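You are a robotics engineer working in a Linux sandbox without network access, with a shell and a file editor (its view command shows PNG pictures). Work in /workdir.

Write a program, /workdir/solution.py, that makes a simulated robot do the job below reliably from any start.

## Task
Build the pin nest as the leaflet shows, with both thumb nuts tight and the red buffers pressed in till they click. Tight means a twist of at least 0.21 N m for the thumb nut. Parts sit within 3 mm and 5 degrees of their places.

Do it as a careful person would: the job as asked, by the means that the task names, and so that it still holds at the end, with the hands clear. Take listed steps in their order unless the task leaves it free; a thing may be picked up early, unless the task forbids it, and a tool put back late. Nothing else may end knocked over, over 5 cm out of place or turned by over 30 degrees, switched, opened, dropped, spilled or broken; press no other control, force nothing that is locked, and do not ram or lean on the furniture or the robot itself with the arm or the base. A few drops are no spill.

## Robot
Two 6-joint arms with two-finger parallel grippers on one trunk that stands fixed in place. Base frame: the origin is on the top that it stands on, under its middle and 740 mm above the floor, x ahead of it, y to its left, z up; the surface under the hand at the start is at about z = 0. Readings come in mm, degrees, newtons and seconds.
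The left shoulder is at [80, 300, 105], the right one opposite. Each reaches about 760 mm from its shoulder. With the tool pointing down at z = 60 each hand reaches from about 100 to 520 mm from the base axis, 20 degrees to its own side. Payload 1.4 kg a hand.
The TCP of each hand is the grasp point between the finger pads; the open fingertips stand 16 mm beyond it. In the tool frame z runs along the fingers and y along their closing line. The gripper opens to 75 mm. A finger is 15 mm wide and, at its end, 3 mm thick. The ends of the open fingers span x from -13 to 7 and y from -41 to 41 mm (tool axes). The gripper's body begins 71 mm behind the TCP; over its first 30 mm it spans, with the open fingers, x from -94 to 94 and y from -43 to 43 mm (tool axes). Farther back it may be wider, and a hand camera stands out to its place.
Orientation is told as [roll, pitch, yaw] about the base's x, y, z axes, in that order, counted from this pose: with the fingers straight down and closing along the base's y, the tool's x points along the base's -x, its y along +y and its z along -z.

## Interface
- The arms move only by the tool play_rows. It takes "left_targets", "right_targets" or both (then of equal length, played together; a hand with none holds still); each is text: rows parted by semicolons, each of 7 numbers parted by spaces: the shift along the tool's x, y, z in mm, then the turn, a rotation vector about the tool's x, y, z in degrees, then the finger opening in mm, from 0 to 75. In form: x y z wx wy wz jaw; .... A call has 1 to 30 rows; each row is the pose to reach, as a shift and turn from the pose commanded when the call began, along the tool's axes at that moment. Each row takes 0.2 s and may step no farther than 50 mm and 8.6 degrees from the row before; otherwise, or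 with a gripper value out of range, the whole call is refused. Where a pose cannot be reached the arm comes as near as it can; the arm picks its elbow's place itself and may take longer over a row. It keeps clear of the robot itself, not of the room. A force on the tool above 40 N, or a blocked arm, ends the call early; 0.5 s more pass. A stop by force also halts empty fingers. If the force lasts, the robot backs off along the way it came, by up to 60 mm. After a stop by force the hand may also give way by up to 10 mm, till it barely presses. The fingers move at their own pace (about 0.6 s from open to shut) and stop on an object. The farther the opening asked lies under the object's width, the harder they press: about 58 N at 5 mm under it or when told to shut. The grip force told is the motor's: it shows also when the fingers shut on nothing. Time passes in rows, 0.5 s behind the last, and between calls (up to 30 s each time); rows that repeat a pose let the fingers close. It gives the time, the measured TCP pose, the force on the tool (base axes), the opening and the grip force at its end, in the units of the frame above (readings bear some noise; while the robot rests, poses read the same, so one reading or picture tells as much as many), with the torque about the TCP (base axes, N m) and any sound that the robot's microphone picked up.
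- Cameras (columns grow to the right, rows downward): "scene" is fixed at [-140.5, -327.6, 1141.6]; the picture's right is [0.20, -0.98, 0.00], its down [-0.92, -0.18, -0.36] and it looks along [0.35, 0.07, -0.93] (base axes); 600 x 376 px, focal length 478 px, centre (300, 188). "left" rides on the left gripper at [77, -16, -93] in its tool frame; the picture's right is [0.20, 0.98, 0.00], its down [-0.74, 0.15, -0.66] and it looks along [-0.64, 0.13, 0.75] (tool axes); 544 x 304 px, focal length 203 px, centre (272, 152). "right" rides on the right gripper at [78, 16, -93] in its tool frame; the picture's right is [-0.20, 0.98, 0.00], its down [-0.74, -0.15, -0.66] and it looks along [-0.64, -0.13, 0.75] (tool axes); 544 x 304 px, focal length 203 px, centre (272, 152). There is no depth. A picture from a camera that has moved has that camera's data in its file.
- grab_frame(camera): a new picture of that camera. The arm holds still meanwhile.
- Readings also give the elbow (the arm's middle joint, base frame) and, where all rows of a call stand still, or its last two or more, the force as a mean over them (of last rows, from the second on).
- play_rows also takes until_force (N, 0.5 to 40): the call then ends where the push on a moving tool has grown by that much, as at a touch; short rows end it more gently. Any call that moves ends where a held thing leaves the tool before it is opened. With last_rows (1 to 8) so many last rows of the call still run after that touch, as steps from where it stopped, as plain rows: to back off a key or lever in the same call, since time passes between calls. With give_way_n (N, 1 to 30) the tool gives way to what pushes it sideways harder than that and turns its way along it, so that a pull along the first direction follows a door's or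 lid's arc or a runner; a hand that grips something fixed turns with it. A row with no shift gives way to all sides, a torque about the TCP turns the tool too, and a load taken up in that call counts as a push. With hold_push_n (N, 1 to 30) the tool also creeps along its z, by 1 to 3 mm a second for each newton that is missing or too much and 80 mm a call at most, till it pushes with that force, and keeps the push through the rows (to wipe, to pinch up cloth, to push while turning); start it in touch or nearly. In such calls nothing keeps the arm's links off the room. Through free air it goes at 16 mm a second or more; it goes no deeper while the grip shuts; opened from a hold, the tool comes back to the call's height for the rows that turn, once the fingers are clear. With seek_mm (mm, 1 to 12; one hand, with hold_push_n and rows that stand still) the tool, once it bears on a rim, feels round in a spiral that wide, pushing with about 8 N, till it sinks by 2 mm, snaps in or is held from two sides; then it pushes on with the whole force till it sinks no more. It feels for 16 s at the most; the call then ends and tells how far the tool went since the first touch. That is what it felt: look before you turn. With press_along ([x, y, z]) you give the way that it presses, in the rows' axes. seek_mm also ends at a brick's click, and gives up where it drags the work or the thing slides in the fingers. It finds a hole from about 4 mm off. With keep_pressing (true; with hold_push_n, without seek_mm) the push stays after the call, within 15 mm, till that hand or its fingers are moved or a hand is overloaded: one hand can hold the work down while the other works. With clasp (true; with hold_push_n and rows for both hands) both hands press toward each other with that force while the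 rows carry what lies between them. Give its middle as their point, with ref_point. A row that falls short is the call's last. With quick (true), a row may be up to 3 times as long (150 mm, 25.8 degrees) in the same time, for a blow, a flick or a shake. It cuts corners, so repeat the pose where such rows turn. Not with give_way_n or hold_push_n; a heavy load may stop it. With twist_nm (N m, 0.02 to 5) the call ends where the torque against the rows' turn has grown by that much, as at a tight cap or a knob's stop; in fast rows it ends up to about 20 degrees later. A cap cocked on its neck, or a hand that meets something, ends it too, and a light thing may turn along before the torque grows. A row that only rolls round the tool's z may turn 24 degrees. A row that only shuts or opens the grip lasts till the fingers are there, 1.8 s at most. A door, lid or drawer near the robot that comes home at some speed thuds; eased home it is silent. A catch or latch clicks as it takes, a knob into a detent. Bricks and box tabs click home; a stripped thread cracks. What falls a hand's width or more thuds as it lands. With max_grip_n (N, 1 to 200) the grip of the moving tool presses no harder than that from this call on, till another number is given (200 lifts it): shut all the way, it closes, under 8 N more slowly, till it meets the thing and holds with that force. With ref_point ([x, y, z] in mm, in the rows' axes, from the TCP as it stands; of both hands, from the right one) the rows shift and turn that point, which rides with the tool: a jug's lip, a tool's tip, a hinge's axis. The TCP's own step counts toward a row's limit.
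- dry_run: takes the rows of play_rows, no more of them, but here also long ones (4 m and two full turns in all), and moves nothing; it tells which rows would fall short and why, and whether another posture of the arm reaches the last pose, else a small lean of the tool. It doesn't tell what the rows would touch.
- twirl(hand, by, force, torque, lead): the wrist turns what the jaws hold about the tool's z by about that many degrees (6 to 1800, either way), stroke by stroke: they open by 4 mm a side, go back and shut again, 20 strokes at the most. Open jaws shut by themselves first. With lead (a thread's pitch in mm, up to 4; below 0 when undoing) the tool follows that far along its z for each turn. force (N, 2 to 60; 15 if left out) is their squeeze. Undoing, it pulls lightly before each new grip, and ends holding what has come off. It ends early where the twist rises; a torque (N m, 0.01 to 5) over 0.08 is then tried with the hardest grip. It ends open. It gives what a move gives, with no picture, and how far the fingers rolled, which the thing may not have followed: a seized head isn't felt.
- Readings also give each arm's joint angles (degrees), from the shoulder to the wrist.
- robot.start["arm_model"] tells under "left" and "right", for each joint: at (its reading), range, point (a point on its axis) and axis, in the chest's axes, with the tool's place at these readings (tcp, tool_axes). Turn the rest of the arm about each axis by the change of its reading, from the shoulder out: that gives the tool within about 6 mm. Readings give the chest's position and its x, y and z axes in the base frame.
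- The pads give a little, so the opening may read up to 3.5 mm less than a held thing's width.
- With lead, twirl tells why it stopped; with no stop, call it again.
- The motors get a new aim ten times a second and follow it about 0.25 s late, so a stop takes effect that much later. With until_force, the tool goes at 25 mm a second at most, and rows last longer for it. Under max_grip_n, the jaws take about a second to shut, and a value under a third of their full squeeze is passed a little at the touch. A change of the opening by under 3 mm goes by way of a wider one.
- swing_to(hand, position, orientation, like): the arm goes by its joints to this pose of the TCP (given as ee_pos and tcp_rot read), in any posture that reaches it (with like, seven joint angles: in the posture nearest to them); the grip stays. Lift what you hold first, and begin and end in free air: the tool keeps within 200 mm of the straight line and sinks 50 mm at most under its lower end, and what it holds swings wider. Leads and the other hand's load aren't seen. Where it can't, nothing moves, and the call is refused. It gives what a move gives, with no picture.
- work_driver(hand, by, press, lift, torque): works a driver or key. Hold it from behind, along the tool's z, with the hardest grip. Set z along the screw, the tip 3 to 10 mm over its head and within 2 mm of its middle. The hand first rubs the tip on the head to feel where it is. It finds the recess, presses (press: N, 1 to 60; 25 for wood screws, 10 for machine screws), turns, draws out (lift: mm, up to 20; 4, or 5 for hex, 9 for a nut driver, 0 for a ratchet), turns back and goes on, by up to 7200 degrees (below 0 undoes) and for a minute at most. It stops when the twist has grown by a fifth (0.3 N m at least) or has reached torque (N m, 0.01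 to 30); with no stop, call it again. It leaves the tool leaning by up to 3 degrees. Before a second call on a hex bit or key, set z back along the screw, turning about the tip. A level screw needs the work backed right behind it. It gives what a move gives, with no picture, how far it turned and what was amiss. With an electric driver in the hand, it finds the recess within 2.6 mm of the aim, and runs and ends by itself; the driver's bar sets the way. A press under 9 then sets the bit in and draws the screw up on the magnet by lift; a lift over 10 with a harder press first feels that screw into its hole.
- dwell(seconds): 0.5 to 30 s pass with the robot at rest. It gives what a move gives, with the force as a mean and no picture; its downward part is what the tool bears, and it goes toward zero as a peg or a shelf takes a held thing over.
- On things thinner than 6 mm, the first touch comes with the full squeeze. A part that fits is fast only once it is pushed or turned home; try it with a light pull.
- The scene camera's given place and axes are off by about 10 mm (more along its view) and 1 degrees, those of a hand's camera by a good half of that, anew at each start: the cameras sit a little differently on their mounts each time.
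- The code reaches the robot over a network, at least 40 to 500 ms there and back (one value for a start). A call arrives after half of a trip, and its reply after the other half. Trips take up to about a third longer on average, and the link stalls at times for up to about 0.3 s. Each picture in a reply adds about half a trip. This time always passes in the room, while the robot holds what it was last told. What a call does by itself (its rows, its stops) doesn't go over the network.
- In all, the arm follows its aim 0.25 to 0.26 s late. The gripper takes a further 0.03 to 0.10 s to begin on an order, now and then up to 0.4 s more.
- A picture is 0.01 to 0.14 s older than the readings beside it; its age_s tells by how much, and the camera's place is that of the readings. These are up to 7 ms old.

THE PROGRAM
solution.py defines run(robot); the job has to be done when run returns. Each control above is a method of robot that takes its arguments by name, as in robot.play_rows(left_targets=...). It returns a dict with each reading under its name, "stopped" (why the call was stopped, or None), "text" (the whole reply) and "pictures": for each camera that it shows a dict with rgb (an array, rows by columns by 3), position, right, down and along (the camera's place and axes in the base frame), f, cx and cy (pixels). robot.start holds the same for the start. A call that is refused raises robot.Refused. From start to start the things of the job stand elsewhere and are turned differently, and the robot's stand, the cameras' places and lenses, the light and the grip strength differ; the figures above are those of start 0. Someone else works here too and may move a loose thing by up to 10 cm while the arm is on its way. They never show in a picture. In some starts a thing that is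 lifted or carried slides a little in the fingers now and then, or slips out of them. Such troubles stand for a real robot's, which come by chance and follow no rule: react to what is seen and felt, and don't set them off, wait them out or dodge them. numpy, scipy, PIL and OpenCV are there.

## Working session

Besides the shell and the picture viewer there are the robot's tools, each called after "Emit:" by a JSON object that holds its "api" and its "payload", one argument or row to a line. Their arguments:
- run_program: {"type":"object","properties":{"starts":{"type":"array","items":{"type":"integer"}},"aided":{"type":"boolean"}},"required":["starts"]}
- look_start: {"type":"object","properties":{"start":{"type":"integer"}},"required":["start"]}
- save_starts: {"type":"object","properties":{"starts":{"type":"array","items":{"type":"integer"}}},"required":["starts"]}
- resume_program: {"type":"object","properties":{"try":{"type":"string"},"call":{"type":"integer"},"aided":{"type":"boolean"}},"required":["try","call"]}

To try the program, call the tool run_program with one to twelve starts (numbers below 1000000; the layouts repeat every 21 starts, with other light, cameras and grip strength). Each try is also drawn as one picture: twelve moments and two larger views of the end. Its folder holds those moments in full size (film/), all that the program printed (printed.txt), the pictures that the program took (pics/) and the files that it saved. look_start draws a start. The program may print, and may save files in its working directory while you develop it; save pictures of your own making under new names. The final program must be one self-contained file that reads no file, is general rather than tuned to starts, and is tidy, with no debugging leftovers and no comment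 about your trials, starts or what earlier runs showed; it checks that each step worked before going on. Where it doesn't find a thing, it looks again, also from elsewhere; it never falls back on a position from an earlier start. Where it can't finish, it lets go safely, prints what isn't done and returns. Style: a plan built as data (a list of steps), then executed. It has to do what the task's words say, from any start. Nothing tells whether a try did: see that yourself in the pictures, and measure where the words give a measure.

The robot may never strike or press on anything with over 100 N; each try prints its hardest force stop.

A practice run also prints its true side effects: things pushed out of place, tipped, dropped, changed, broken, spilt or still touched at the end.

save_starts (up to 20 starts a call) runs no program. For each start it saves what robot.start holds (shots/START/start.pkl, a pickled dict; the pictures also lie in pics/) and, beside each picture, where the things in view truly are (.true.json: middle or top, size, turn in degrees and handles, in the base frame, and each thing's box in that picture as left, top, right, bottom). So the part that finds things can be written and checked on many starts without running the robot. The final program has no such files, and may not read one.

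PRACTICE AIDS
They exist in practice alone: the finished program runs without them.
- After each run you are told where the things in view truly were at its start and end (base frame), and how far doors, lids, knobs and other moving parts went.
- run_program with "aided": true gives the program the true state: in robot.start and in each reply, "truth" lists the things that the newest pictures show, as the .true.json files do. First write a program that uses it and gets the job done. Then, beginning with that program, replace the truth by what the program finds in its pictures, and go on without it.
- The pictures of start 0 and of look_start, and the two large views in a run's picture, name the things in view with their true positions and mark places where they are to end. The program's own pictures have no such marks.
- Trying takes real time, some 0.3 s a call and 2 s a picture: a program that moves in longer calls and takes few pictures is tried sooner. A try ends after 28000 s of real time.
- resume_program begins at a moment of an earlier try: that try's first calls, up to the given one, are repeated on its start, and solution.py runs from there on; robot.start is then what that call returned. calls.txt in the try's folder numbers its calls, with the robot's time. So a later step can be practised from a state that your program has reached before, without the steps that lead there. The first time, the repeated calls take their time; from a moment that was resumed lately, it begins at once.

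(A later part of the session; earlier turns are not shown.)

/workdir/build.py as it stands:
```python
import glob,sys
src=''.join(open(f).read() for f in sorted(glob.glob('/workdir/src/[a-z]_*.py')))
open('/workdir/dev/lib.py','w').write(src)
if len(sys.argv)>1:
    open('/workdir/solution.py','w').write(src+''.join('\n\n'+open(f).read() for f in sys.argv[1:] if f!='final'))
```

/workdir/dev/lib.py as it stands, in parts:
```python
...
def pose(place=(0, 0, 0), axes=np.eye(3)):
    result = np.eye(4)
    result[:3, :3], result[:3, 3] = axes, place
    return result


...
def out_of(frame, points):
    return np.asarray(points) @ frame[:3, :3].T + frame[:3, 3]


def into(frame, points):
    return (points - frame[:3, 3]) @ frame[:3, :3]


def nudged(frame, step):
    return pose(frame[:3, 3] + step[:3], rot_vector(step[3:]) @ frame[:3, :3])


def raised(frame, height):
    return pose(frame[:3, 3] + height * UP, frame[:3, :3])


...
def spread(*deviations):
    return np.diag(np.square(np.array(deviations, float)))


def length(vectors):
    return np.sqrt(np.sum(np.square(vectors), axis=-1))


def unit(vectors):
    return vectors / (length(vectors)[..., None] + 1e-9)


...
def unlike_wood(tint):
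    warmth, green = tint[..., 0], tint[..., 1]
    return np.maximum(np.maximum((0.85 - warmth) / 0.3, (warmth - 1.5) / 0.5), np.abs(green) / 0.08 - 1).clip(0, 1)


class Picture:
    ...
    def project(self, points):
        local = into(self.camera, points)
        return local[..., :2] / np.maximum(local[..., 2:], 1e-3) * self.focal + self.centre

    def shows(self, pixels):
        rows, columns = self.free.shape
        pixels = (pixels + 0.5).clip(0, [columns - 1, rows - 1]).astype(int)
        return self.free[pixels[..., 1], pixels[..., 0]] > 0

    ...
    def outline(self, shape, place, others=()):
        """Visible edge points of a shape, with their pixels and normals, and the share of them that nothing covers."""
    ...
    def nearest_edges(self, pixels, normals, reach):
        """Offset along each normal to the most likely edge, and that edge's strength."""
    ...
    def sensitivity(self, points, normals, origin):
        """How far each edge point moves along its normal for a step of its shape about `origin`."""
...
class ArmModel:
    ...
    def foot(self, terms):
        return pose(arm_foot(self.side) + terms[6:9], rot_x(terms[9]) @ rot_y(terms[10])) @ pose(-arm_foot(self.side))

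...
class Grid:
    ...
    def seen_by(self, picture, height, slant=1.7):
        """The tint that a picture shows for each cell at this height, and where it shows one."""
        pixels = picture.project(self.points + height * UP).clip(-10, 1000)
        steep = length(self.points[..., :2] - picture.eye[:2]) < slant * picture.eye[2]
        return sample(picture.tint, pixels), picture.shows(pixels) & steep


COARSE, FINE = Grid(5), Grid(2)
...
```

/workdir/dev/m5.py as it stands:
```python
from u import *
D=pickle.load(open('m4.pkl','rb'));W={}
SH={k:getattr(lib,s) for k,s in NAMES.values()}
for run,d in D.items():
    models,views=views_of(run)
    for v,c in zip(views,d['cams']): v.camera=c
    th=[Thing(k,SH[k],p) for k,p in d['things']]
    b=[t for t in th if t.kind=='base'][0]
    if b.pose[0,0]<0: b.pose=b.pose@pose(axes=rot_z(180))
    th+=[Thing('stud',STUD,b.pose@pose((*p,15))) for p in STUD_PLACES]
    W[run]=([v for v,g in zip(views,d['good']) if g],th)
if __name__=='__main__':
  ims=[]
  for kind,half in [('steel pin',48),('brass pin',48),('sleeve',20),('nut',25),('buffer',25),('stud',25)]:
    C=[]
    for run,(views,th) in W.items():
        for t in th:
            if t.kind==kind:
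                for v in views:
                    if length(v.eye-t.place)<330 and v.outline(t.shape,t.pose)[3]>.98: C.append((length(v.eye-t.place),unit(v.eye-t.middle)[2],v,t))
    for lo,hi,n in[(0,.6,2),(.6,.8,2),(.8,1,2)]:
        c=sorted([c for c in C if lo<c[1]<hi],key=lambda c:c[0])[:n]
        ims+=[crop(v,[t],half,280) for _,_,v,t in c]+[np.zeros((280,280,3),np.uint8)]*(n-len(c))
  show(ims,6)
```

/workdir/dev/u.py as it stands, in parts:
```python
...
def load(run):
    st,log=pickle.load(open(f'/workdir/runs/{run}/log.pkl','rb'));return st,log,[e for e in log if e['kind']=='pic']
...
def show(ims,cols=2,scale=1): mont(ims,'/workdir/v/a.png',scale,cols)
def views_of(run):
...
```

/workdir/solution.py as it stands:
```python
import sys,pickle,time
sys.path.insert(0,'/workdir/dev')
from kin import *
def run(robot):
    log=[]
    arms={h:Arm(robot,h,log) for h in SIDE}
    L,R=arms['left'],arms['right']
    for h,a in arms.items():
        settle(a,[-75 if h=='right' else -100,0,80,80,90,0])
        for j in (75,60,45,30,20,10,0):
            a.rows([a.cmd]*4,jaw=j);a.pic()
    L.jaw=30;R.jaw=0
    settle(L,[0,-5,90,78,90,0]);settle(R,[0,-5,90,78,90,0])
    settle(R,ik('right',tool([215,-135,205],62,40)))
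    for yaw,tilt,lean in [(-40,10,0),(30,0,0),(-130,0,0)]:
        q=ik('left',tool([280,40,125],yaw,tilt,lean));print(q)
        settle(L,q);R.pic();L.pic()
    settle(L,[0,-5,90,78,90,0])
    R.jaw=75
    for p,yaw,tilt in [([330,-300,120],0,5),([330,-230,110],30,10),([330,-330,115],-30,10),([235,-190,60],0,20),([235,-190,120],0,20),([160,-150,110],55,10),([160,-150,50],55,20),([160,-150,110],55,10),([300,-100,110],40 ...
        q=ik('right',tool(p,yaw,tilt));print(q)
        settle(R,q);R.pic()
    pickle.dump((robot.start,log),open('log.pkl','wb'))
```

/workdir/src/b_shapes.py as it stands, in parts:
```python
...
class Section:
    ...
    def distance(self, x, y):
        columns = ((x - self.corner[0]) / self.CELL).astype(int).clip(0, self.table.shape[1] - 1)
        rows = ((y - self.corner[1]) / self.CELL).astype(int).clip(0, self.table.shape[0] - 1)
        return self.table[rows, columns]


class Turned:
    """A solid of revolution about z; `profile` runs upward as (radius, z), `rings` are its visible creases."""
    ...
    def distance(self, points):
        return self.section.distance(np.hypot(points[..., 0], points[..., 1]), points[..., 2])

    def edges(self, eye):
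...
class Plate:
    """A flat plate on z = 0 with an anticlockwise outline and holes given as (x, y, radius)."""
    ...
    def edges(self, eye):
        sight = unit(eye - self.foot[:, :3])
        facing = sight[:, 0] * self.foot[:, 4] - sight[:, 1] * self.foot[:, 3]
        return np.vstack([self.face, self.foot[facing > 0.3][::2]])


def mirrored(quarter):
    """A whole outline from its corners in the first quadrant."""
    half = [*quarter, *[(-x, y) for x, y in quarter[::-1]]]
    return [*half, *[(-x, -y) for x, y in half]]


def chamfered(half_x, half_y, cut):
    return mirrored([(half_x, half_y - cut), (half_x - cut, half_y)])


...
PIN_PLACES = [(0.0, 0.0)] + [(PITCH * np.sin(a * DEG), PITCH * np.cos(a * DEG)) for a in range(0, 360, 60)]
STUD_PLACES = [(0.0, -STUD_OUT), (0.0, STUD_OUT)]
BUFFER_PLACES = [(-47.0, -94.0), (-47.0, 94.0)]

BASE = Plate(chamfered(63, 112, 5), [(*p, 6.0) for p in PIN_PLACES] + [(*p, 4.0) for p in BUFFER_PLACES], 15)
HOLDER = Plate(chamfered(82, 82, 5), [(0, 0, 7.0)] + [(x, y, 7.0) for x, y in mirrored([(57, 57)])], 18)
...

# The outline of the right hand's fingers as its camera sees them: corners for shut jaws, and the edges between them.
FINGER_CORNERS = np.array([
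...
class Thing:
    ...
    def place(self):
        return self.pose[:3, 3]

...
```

View /workdir/v/a.png

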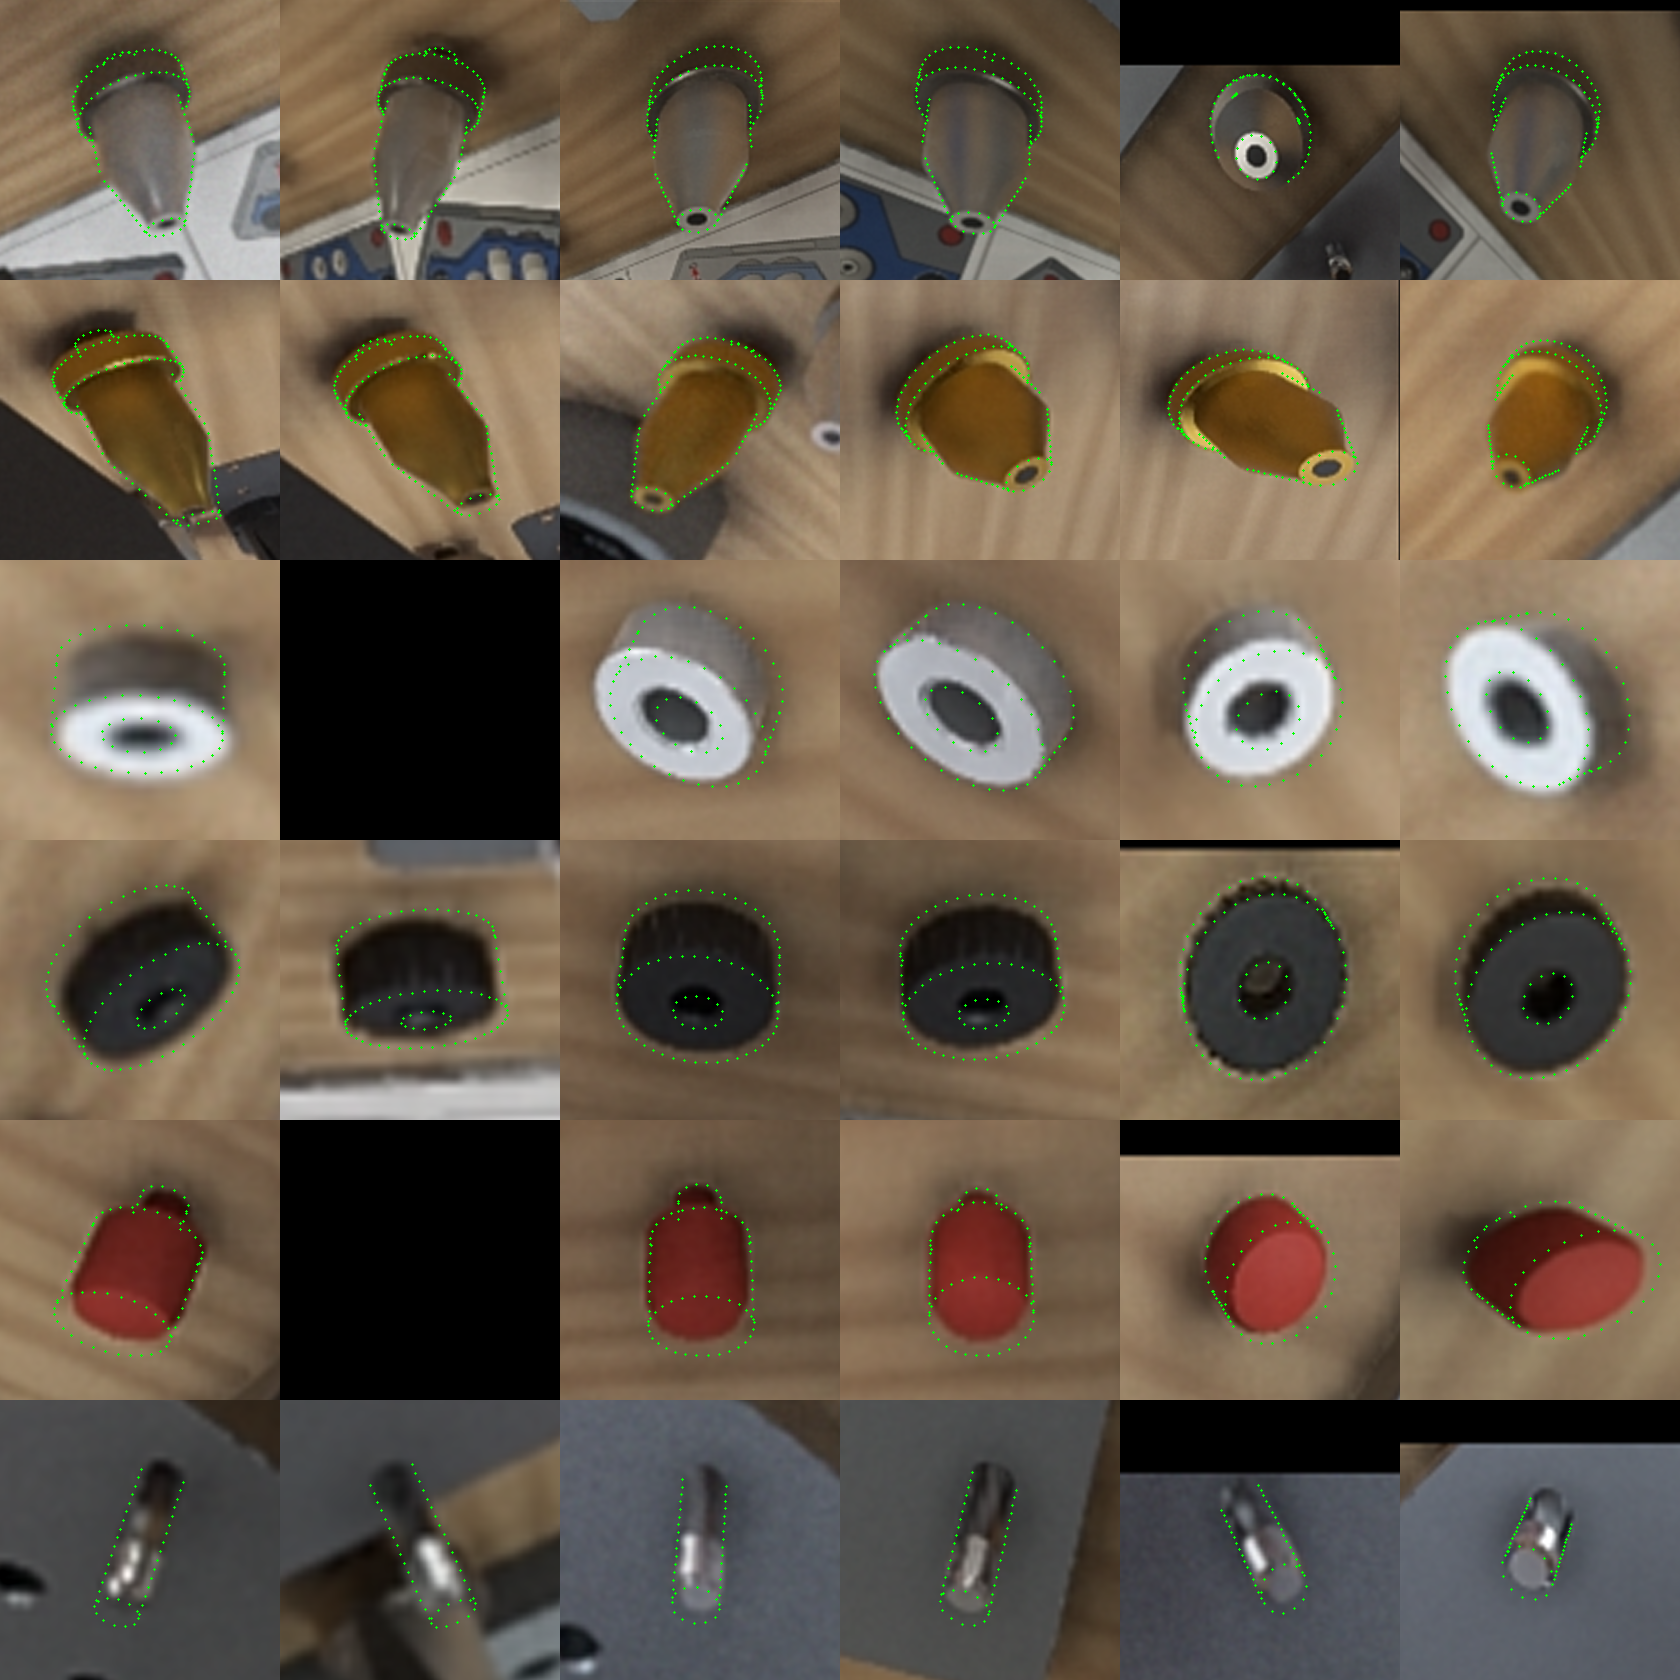

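```bash
cd /workdir/dev; cat > m6.py <<'EOF'
from m5 import *
def lp(a,b,sp):
    a,b=np.array(a,float),np.array(b,float);n=8;return np.hstack([a+np.outer((np.arange(n)+.5)/n,b-a),np.tile(unit(b-a),(n,1))])
def rp(c,r,sp):
    n=24;a=np.arange(n)*2*np.pi/n;C,S,Z=np.cos(a),np.sin(a),0*a;return np.stack([r*C,r*S,Z,-S,C,Z],1)+[*c,0,0,0]
lib.line_points,lib.ring_points=lp,rp
def fitshape(kinds,make,x0,sig,names,dmax=330,zfree=True):
    x0=np.array(x0,float);x=x0.copy();n=len(x)
    P=[(v,t) for views,th in W.values() for t in th if t.kind in kinds for v in views if length(v.eye-t.place)<dmax and v.outline(t.shape,t.pose,[o for o in th if o is not t and o.kind!='base'])[3]>.6]
    st=[np.zeros(6) for _ in P];z=0
    for rng in (4,3,2.5,2,1.5,1.5,1.5):
        s=make(x);ds=[make(x+np.eye(n)[i]*.02) for i in range(n)];H=np.zeros((n+1,n+1));g=np.zeros(n+1);keep=[]
        for (v,t),d in zip(P,st):
            T=raised(nudged(t.pose,d),z);eye=into(T,v.eye);E=s.edges(eye);Es=[a.edges(eye) for a in ds]
            if any(len(e)!=len(E) for e in Es): keep.append(None);continue
            ok=s.distance(E[:,:3]+RAY_STEPS*unit(eye-E[:,:3])).min(0)>-.6;X=out_of(T,E[:,:3]);uv=v.project(X);ok&=v.shows(uv)
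            nn=unit(v.project(X+.1*E[:,3:]@T[:3,:3].T)-uv)[:,::-1]*[1,-1];o,a=v.nearest_edges(uv,nn,rng)
            w=ok*np.clip((a-1.5)/7,0,1)/(1+(o/(rng*.4))**2)/.7**2;B=v.sensitivity(X,nn,T[:3,3])
            A=np.c_[np.array([((v.project(out_of(T,e[:,:3]))-uv)*nn).sum(1)/.02 for e in Es]).T,B[:,2]]
            Pi=np.linalg.inv(spread(1.2,1.2,.4,.15,.15,.3));BB=np.linalg.inv(B.T@(B*w[:,None])+Pi);AB=A.T@(B*w[:,None]);gb=B.T@(w*o)-Pi@d
            H+=A.T@(A*w[:,None])-AB@BB@AB.T;g+=A.T@(w*o)-AB@BB@gb;keep.append((BB,AB,gb))
        pr=1/np.r_[sig,3 if zfree else .001]**2;dx=np.linalg.solve(H+np.diag(pr),g-pr*np.r_[x-x0,z]);x+=dx[:n];z+=dx[n]
        for k,d in zip(keep,st):
            if k: d+=k[0]@(k[2]-k[1].T@dx)
    print(kinds,len(P),dict(zip(names.split(),x.round(2).tolist())),'z %.2f'%z,'mean d',np.mean([t.pose[:3,:3].T@d[:3]*np.sign(t.pose[1,1]) for (v,t),d in zip(P,st)],0))
    if kinds==['stud']: print('stud out',np.mean([d[1]*np.sign(t.place[1]+45) for (v,t),d in zip(P,st)]))
fitshape(['steel pin','brass pin'],lambda x:Turned([(x[0],0),(x[0],x[1]),(x[2],x[1]),(x[2],x[3]),(x[4],x[3]),(x[4],x[5]),(x[6],x[7])],[(x[0],0),(x[2],x[1]),(x[2],x[3]),(x[6],x[7]),(x[8],x[7])]),[6,12,18,21,14.5,45,5.5,70,2.5],[1,2,1,2,1,3,1,.01,1],'rs hs rc hc r h rt ht hole')
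fitshape(['brass pin'],lambda x:Turned([(x[0],0),(x[0],x[1]),(x[2],x[1]),(x[2],x[3]),(x[4],x[3]),(x[4],x[5]),(x[6],x[7])],[(x[0],0),(x[2],x[1]),(x[2],x[3]),(x[6],x[7]),(x[8],x[7])]),[6,12,18,21,14.5,45,5.5,70,2.5],[1,2,1,2,1,3,1,.01,1],'rs hs rc hc r h rt ht hole')
fitshape(['sleeve'],lambda x:Turned([(x[0],0),(x[0],x[1])],[(x[0],0),(x[0],x[1]),(x[2],x[1])]),[10,12,4.3],[1,.01,1],'r h hole')
fitshape(['nut'],lambda x:Turned([(x[0],0),(x[0],x[1])],[(x[0],0),(x[0],x[1]),(x[2],x[1])]),[14,15,4.3],[1,2,1],'r h hole')
fitshape(['buffer'],lambda x:Turned([(x[0],0),(x[0],x[1]),(x[2],x[1]),(x[3],x[4])],[(x[0],0),(x[2],x[1]),(x[3],x[4])]),[4,10,9,8.5,29],[1,2,1,1,2],'rs hs r rt h')
fitshape(['stud'],lambda x:Turned([(x[0],0),(x[0],x[1])],[(x[0],x[1])]),[4,31],[1,3],'r h',zfree=False)
def base(x):
    pp=[(0,0)]+[(41.5*np.sin(a*DEG),41.5*np.cos(a*DEG)) for a in range(0,360,60)]
    s=Plate(chamfered(x[0],x[1],5),[(*p,x[2]) for p in pp]+[(x[3],y*x[4],x[5]) for y in(1,-1)],15);s.foot[:,2]=x[6];return s
fitshape(['base'],base,[63,112,6,-47,94,4,0],[2]*7,'hx hy r bx by br foot')
fitshape(['holder'],lambda x:Plate(chamfered(x[0],x[0],5),[(0,0,x[1])]+[(a,b,x[1]) for a,b in mirrored([(x[2],x[2])])],18),[82,7,57],[2]*3,'h r p',400)
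fitshape(['keeper'],lambda x:Plate(mirrored([(x[0],x[1]),(x[2],x[3]),(x[2],x[4])]),[(*p,x[5]) for p in PIN_PLACES]+[(0,y*x[6],x[7]) for y in(1,-1)],8),[58,34,16,63,111,15,95,4.5],[3]*8,'hx y1 tab y2 end r out rs',400)
EOF
python3 m6.py; python3 - <<'EOF'
import json,glob
seen={}
for f in glob.glob('/workdir/shots/*/pics/*.true.json'):
    for t in json.load(open(f))['things']:
        seen.setdefault(t['name'],t)
for k,t in seen.items(): print({a:b for a,b in t.items() if a not in('box','yaw','tilt')})
EOF
```

```text
['steel pin', 'brass pin'] 171 {'rs': 6.49, 'hs': 11.82, 'rc': 17.66, 'hc': 22.45, 'r': 13.76, 'h': 46.19, 'rt': 5.55, 'ht': 70.0, 'hole': 2.57} z -0.52 mean d [-0.01 -0.02  0.  ]
['brass pin'] 16 {'rs': 6.31, 'hs': 11.77, 'rc': 17.63, 'hc': 23.99, 'r': 13.55, 'h': 46.35, 'rt': 5.41, 'ht': 70.0, 'hole': 2.8} z -0.78 mean d [ 0.04 -0.23 -0.  ]
['sleeve'] 37 {'r': 9.88, 'h': 11.99, 'hole': 4.02} z -0.78 mean d [ 0.14 -0.6  -0.  ]
['nut'] 29 {'r': 13.67, 'h': 9.63, 'hole': 3.83} z 3.71 mean d [ 0.02 -0.03  0.  ]
['buffer'] 24 {'rs': 4.15, 'hs': 9.14, 'r': 9.1, 'rt': 7.8, 'h': 25.72} z 1.16 mean d [-0.01  0.27  0.  ]
['stud'] 170 {'r': 3.05, 'h': 29.48} z -0.00 mean d [ 0.25  0.07 -0.  ]
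stud out -0.09248497483114146
['base'] 106 {'hx': 63.05, 'hy': 111.95, 'r': 6.0, 'bx': -47.06, 'by': 93.94, 'br': 4.07, 'foot': 0.91} z 0.06 mean d [-0.06  0.02  0.  ]
['holder'] 46 {'h': 82.05, 'r': 6.36, 'p': 54.01} z -0.66 mean d [ 0.01  0.08 -0.  ]
['keeper'] 20 {'hx': 57.96, 'y1': 41.76, 'tab': 16.96, 'y2': 68.23, 'end': 110.82, 'r': 13.92, 'out': 95.08, 'rs': 4.16} z 0.18 mean d [-0.2   0.12  0.  ]
{'name': 'brass datum pin', 'centre': [301.0, 91.0, 35.0], 'size': [36.0, 36.0, 70.0], 'foot_top_z': [0.0, 70.0]}
{'name': 'steel nest pin', 'centre': [124.0, 49.0, 35.0], 'size': [36.0, 36.0, 70.0], 'foot_top_z': [0.0, 70.0]}
{'name': 'keeper plate', 'centre': [396.0, -618.0, 20.0], 'size': [222.0, 116.0, 8.0], 'foot_top_z': [16.0, 24.0]}
{'name': 'spacer sleeve', 'centre': [191.0, -232.0, 6.0], 'size': [20.0, 20.0, 12.0], 'foot_top_z': [0.0, 12.0]}
{'name': 'push-in buffer', 'centre': [63.0, -471.0, 15.0], 'size': [18.0, 18.0, 29.0], 'foot_top_z': [0.0, 29.0]}
{'name': 'thumb nut', 'centre': [433.0, -248.0, 8.0], 'size': [28.0, 28.0, 15.0], 'foot_top_z': [0.0, 15.0]}
{'name': 'window cover', 'centre': [385.0, 330.0, 8.0], 'size': [108.0, 108.0, 15.0], 'foot_top_z': [0.0, 15.0]}
{'name': 'white light module', 'centre': [350.0, 215.0, 15.0], 'size': [20.0, 20.0, 22.0], 'foot_top_z': [4.0, 27.0]}
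{'name': 'nest base', 'centre': [310.0, -300.0, 24.0], 'size': [224.0, 126.0, 47.0], 'foot_top_z': [0.0, 47.0]}
{'name': 'red light module', 'centre': [300.0, 215.0, 15.0], 'size': [20.0, 20.0, 22.0], 'foot_top_z': [4.0, 27.0]}
{'name': 'leaflet', 'centre': [591.0, 248.0, 133.0], 'size': [420.0, 193.0, 265.0], 'foot_top_z': [0.0, 265.0]}
{'name': 'plate rest', 'centre': [347.0, -304.0, 8.0], 'size': [110.0, 80.0, 16.0], 'foot_top_z': [0.0, 16.0]}
{'name': 'pin holder', 'centre': [300.0, 260.0, 9.0], 'size': [164.0, 164.0, 18.0], 'foot_top_z': [0.0, 18.0]}
{'name': 'buffer holder', 'centre': [245.0, -335.0, 8.0], 'size': [40.0, 96.0, 15.0], 'foot_top_z': [0.0, 15.0]}
{'name': 'module holder', 'centre': [300.0, 290.0, 5.0], 'size': [88.0, 140.0, 9.0], 'foot_top_z': [0.0, 9.0]}
```

```bash
cd /workdir/src
python3 - <<'EOF'
s=open('b_shapes.py').read()
a=s.index('BASE = Plate');b=s.index('# The outline of the right')
s=s[:a]+'''BASE = Plate(chamfered(63, 112, 5), [(*p, 6.0) for p in PIN_PLACES] + [(*p, 4.1) for p in BUFFER_PLACES], 16)
HOLDER = Plate(chamfered(82, 82, 5), [(0, 0, 6.4)] + [(x, y, 6.4) for x, y in mirrored([(54, 54)])], 18)
KEEPER = Plate(mirrored([(58, 41.8), (17, 68.2), (17, 111)]),
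               [(*p, 14.0) for p in PIN_PLACES] + [(*p, 4.2) for p in STUD_PLACES], 8)
STUD = Turned([(3.3, 0), (3.3, 30)], [(3.2, 30)])
PIN = Turned([(5.8, 0), (5.8, 12), (17.7, 12), (17.7, 23.7), (13.6, 23.7), (13.6, 46.3), (5.5, 70)],
             [(5.8, 0), (17.7, 12), (17.7, 23.7), (5.5, 70), (2.6, 70)], 2.5)
SLEEVE = Turned([(9.9, 0), (9.9, 12)], [(9.9, 0), (9.9, 12), (4.0, 12)])
NUT = Turned([(6, 0), (6, 4.6), (13.7, 4.6), (13.7, 14.3)], [(13.7, 4.6), (13.7, 14.3), (3.8, 14.3)])
BUFFER = Turned([(4.1, 0), (4.1, 11), (9.1, 11), (7.8, 27.8)], [(4.1, 0), (9.1, 11), (7.8, 27.8)])

'''+s[b:]
open('b_shapes.py','w').write(s)
EOF
cd ..; python3 build.py; cd dev; python3 m4.py | grep -v gauge; sed -i 's/(\*p,15)/(*p,16)/' m5.py; sed -i 's/for y in(1,-1)\],15)/for y in(1,-1)],16)/; s/\[14,15,4.3\]/[14,10,4.3]/' m6.py; python3 m6.py
```

```text
005_start16 140 err [0.47 0.45 0.24 0.07 0.07 0.12] chi [0.66 1.47 2.7 ] 15
    [  0.76   0.74  -0.73  -3.7    0.49   2.94 -11.96   1.13   2.55  -0.11  -0.65   0.04   0.07   0.17   0.76]
    [-0.5  -0.36 -0.21  2.87  0.23 -2.2  11.96 -1.13 -1.55 -0.54 -0.25  0.05  0.07  0.55  1.25]
005_start5 134 err [0.46 0.48 0.21 0.11 0.08 0.11] chi [0.63 1.58 3.01] 13
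    [-0.04  0.27  0.4   0.96  0.11 -1.38  1.95 -1.28 -0.62  0.46 -1.01  0.02  0.06  0.42  0.6 ]
    [ 0.14 -0.25 -0.09  0.09  0.97  0.9  -1.95  1.28  0.35 -0.42 -0.82  0.04  0.17  0.36  1.02]
006_start21 28 err [0.38 0.37 0.21 0.07 0.07 0.08] chi [0.63 1.36 3.12] 10
    [ 0.41  0.51  0.12  0.66  1.16  2.52 -4.98  0.63  0.84  0.3  -0.53  0.02  0.01  0.07  0.68]
    [-0.11  0.49  0.25  2.45 -1.42 -1.87  4.98 -0.63 -1.4  -0.31 -0.98  0.01  0.06  0.17  1.44]
006_start22 26 err [0.39 0.44 0.26 0.06 0.07 0.09] chi [0.43 1.06 2.34] 10
    [-0.45  0.11 -0.06  1.45 -1.08  2.05  0.96  2.9  -2.59  0.3  -0.45  0.04 -0.06  0.08  1.52]
    [-0.35  0.4   0.51 -0.19 -0.87  2.19 -0.96 -2.9   0.35 -0.23 -1.1  -0.02  0.04 -0.11  0.91]
006_start23 25 err [0.43 0.64 0.24 0.07 0.08 0.1 ] chi [0.47 1.62 3.3 ] 10
    [-0.41  0.59  0.69  2.62 -1.23  0.43  9.7   0.96 -0.32  0.32 -0.96  0.02  0.01 -0.16  0.46]
    [ 0.61  0.37 -0.14 -1.67  2.18  1.41 -9.7  -0.96 -0.27  0.01 -0.71 -0.01  0.    0.05  2.03]
006_start24 27 err [0.42 0.49 0.19 0.07 0.08 0.13] chi [0.65 1.05 2.18] 10
    [-0.46  0.52  0.12  1.82 -1.27 -2.68  1.77  3.1   1.02  0.21 -0.22  0.02 -0.01 -0.01  0.78]
    [-0.27  0.16 -0.05  0.1  -2.03  1.42 -1.77 -3.1  -1.48 -0.22 -0.42  0.02 -0.06 -0.14  0.93]
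007_start16 26 err [0.52 0.39 0.16 0.08 0.05 0.09] chi [0.5  1.64 7.16] 12
    [  0.6    0.21  -0.47  -3.27   0.75   2.81 -11.53   0.12  -1.31  -0.03  -0.03   0.02  -0.02   0.05  -0.01]
    [-0.61  0.27 -0.13  2.93  0.17 -2.19 11.53 -0.12 -1.98 -0.17 -0.65  0.03  0.06  0.28  0.53]
['steel pin', 'brass pin'] 168 {'rs': 6.37, 'hs': 11.85, 'rc': 17.66, 'hc': 22.43, 'r': 13.76, 'h': 46.16, 'rt': 5.56, 'ht': 70.0, 'hole': 2.57} z -0.09 mean d [-0.03 -0.    0.  ]
['brass pin'] 16 {'rs': 6.19, 'hs': 11.87, 'rc': 17.61, 'hc': 24.14, 'r': 13.55, 'h': 46.58, 'rt': 5.38, 'ht': 70.0, 'hole': 2.78} z -0.29 mean d [-0.01 -0.09 -0.  ]
['sleeve'] 37 {'r': 9.89, 'h': 11.99, 'hole': 4.03} z -0.34 mean d [ 0.   -0.52 -0.  ]
['nut'] 28 {'r': 13.68, 'h': 9.61, 'hole': 3.83} z 4.20 mean d [ 0.04 -0.06  0.  ]
['buffer'] 24 {'rs': 4.04, 'hs': 9.35, 'r': 9.1, 'rt': 7.81, 'h': 25.94} z 1.39 mean d [-0.07  0.31  0.  ]
['stud'] 171 {'r': 3.04, 'h': 29.43} z -0.00 mean d [ 0.25  0.06 -0.  ]
stud out -0.07463699833733153
['base'] 105 {'hx': 63.06, 'hy': 111.95, 'r': 6.01, 'bx': -47.06, 'by': 93.95, 'br': 4.08, 'foot': 1.89} z 0.02 mean d [-0.07  0.02  0.  ]
['holder'] 46 {'h': 82.03, 'r': 6.36, 'p': 54.0} z -0.51 mean d [ 0.05  0.09 -0.  ]
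['keeper'] 26 {'hx': 57.95, 'y1': 41.68, 'tab': 16.99, 'y2': 68.17, 'end': 110.81, 'r': 13.84, 'out': 95.08, 'rs': 4.11} z 0.13 mean d [-0.08  0.05 -0.  ]
```

```bash
cd /workdir/dev; sed -i 's/(17.7, 12), (17.7, 23.7), (5.5, 70), (2.6, 70)\]/(17.7, 12), (17.7, 23.2), (5.5, 70), (2.6, 70)]/' ../src/b_shapes.py; python3 ../build.py; cat > m7.py <<'EOF'
from m5 import *
ims=[]
for run in ['006_start22','006_start23']:
    models,views=views_of(run)
    for v,c in zip(views,D[run]['cams']): v.camera=c
    for z in (14,45):
        L=[FINE.seen_by(v,z,1.3) for v in views];w=np.array([l[1] for l in L],np.float32);T=np.array([l[0] for l in L]);n=w.sum(0)+1e-6
        U=(unlike_wood(T)*w).sum(0)/n;M=(T*w[...,None]).sum(0)/n[...,None]
        a=np.uint8(np.clip(np.stack([128+M[...,2]*120,128+M[...,1]*400,60+M[...,0]*80],-1),0,255))
        ims+=[a[::-1,::-1][:,100:-100],np.uint8(np.stack([U*255,U*255,np.where(n<1.5,255,U*255)],-1))[::-1,::-1][:,100:-100]]
show(ims,2,1.1)
EOF
python3 m7.py
```

```text
(no output)
```

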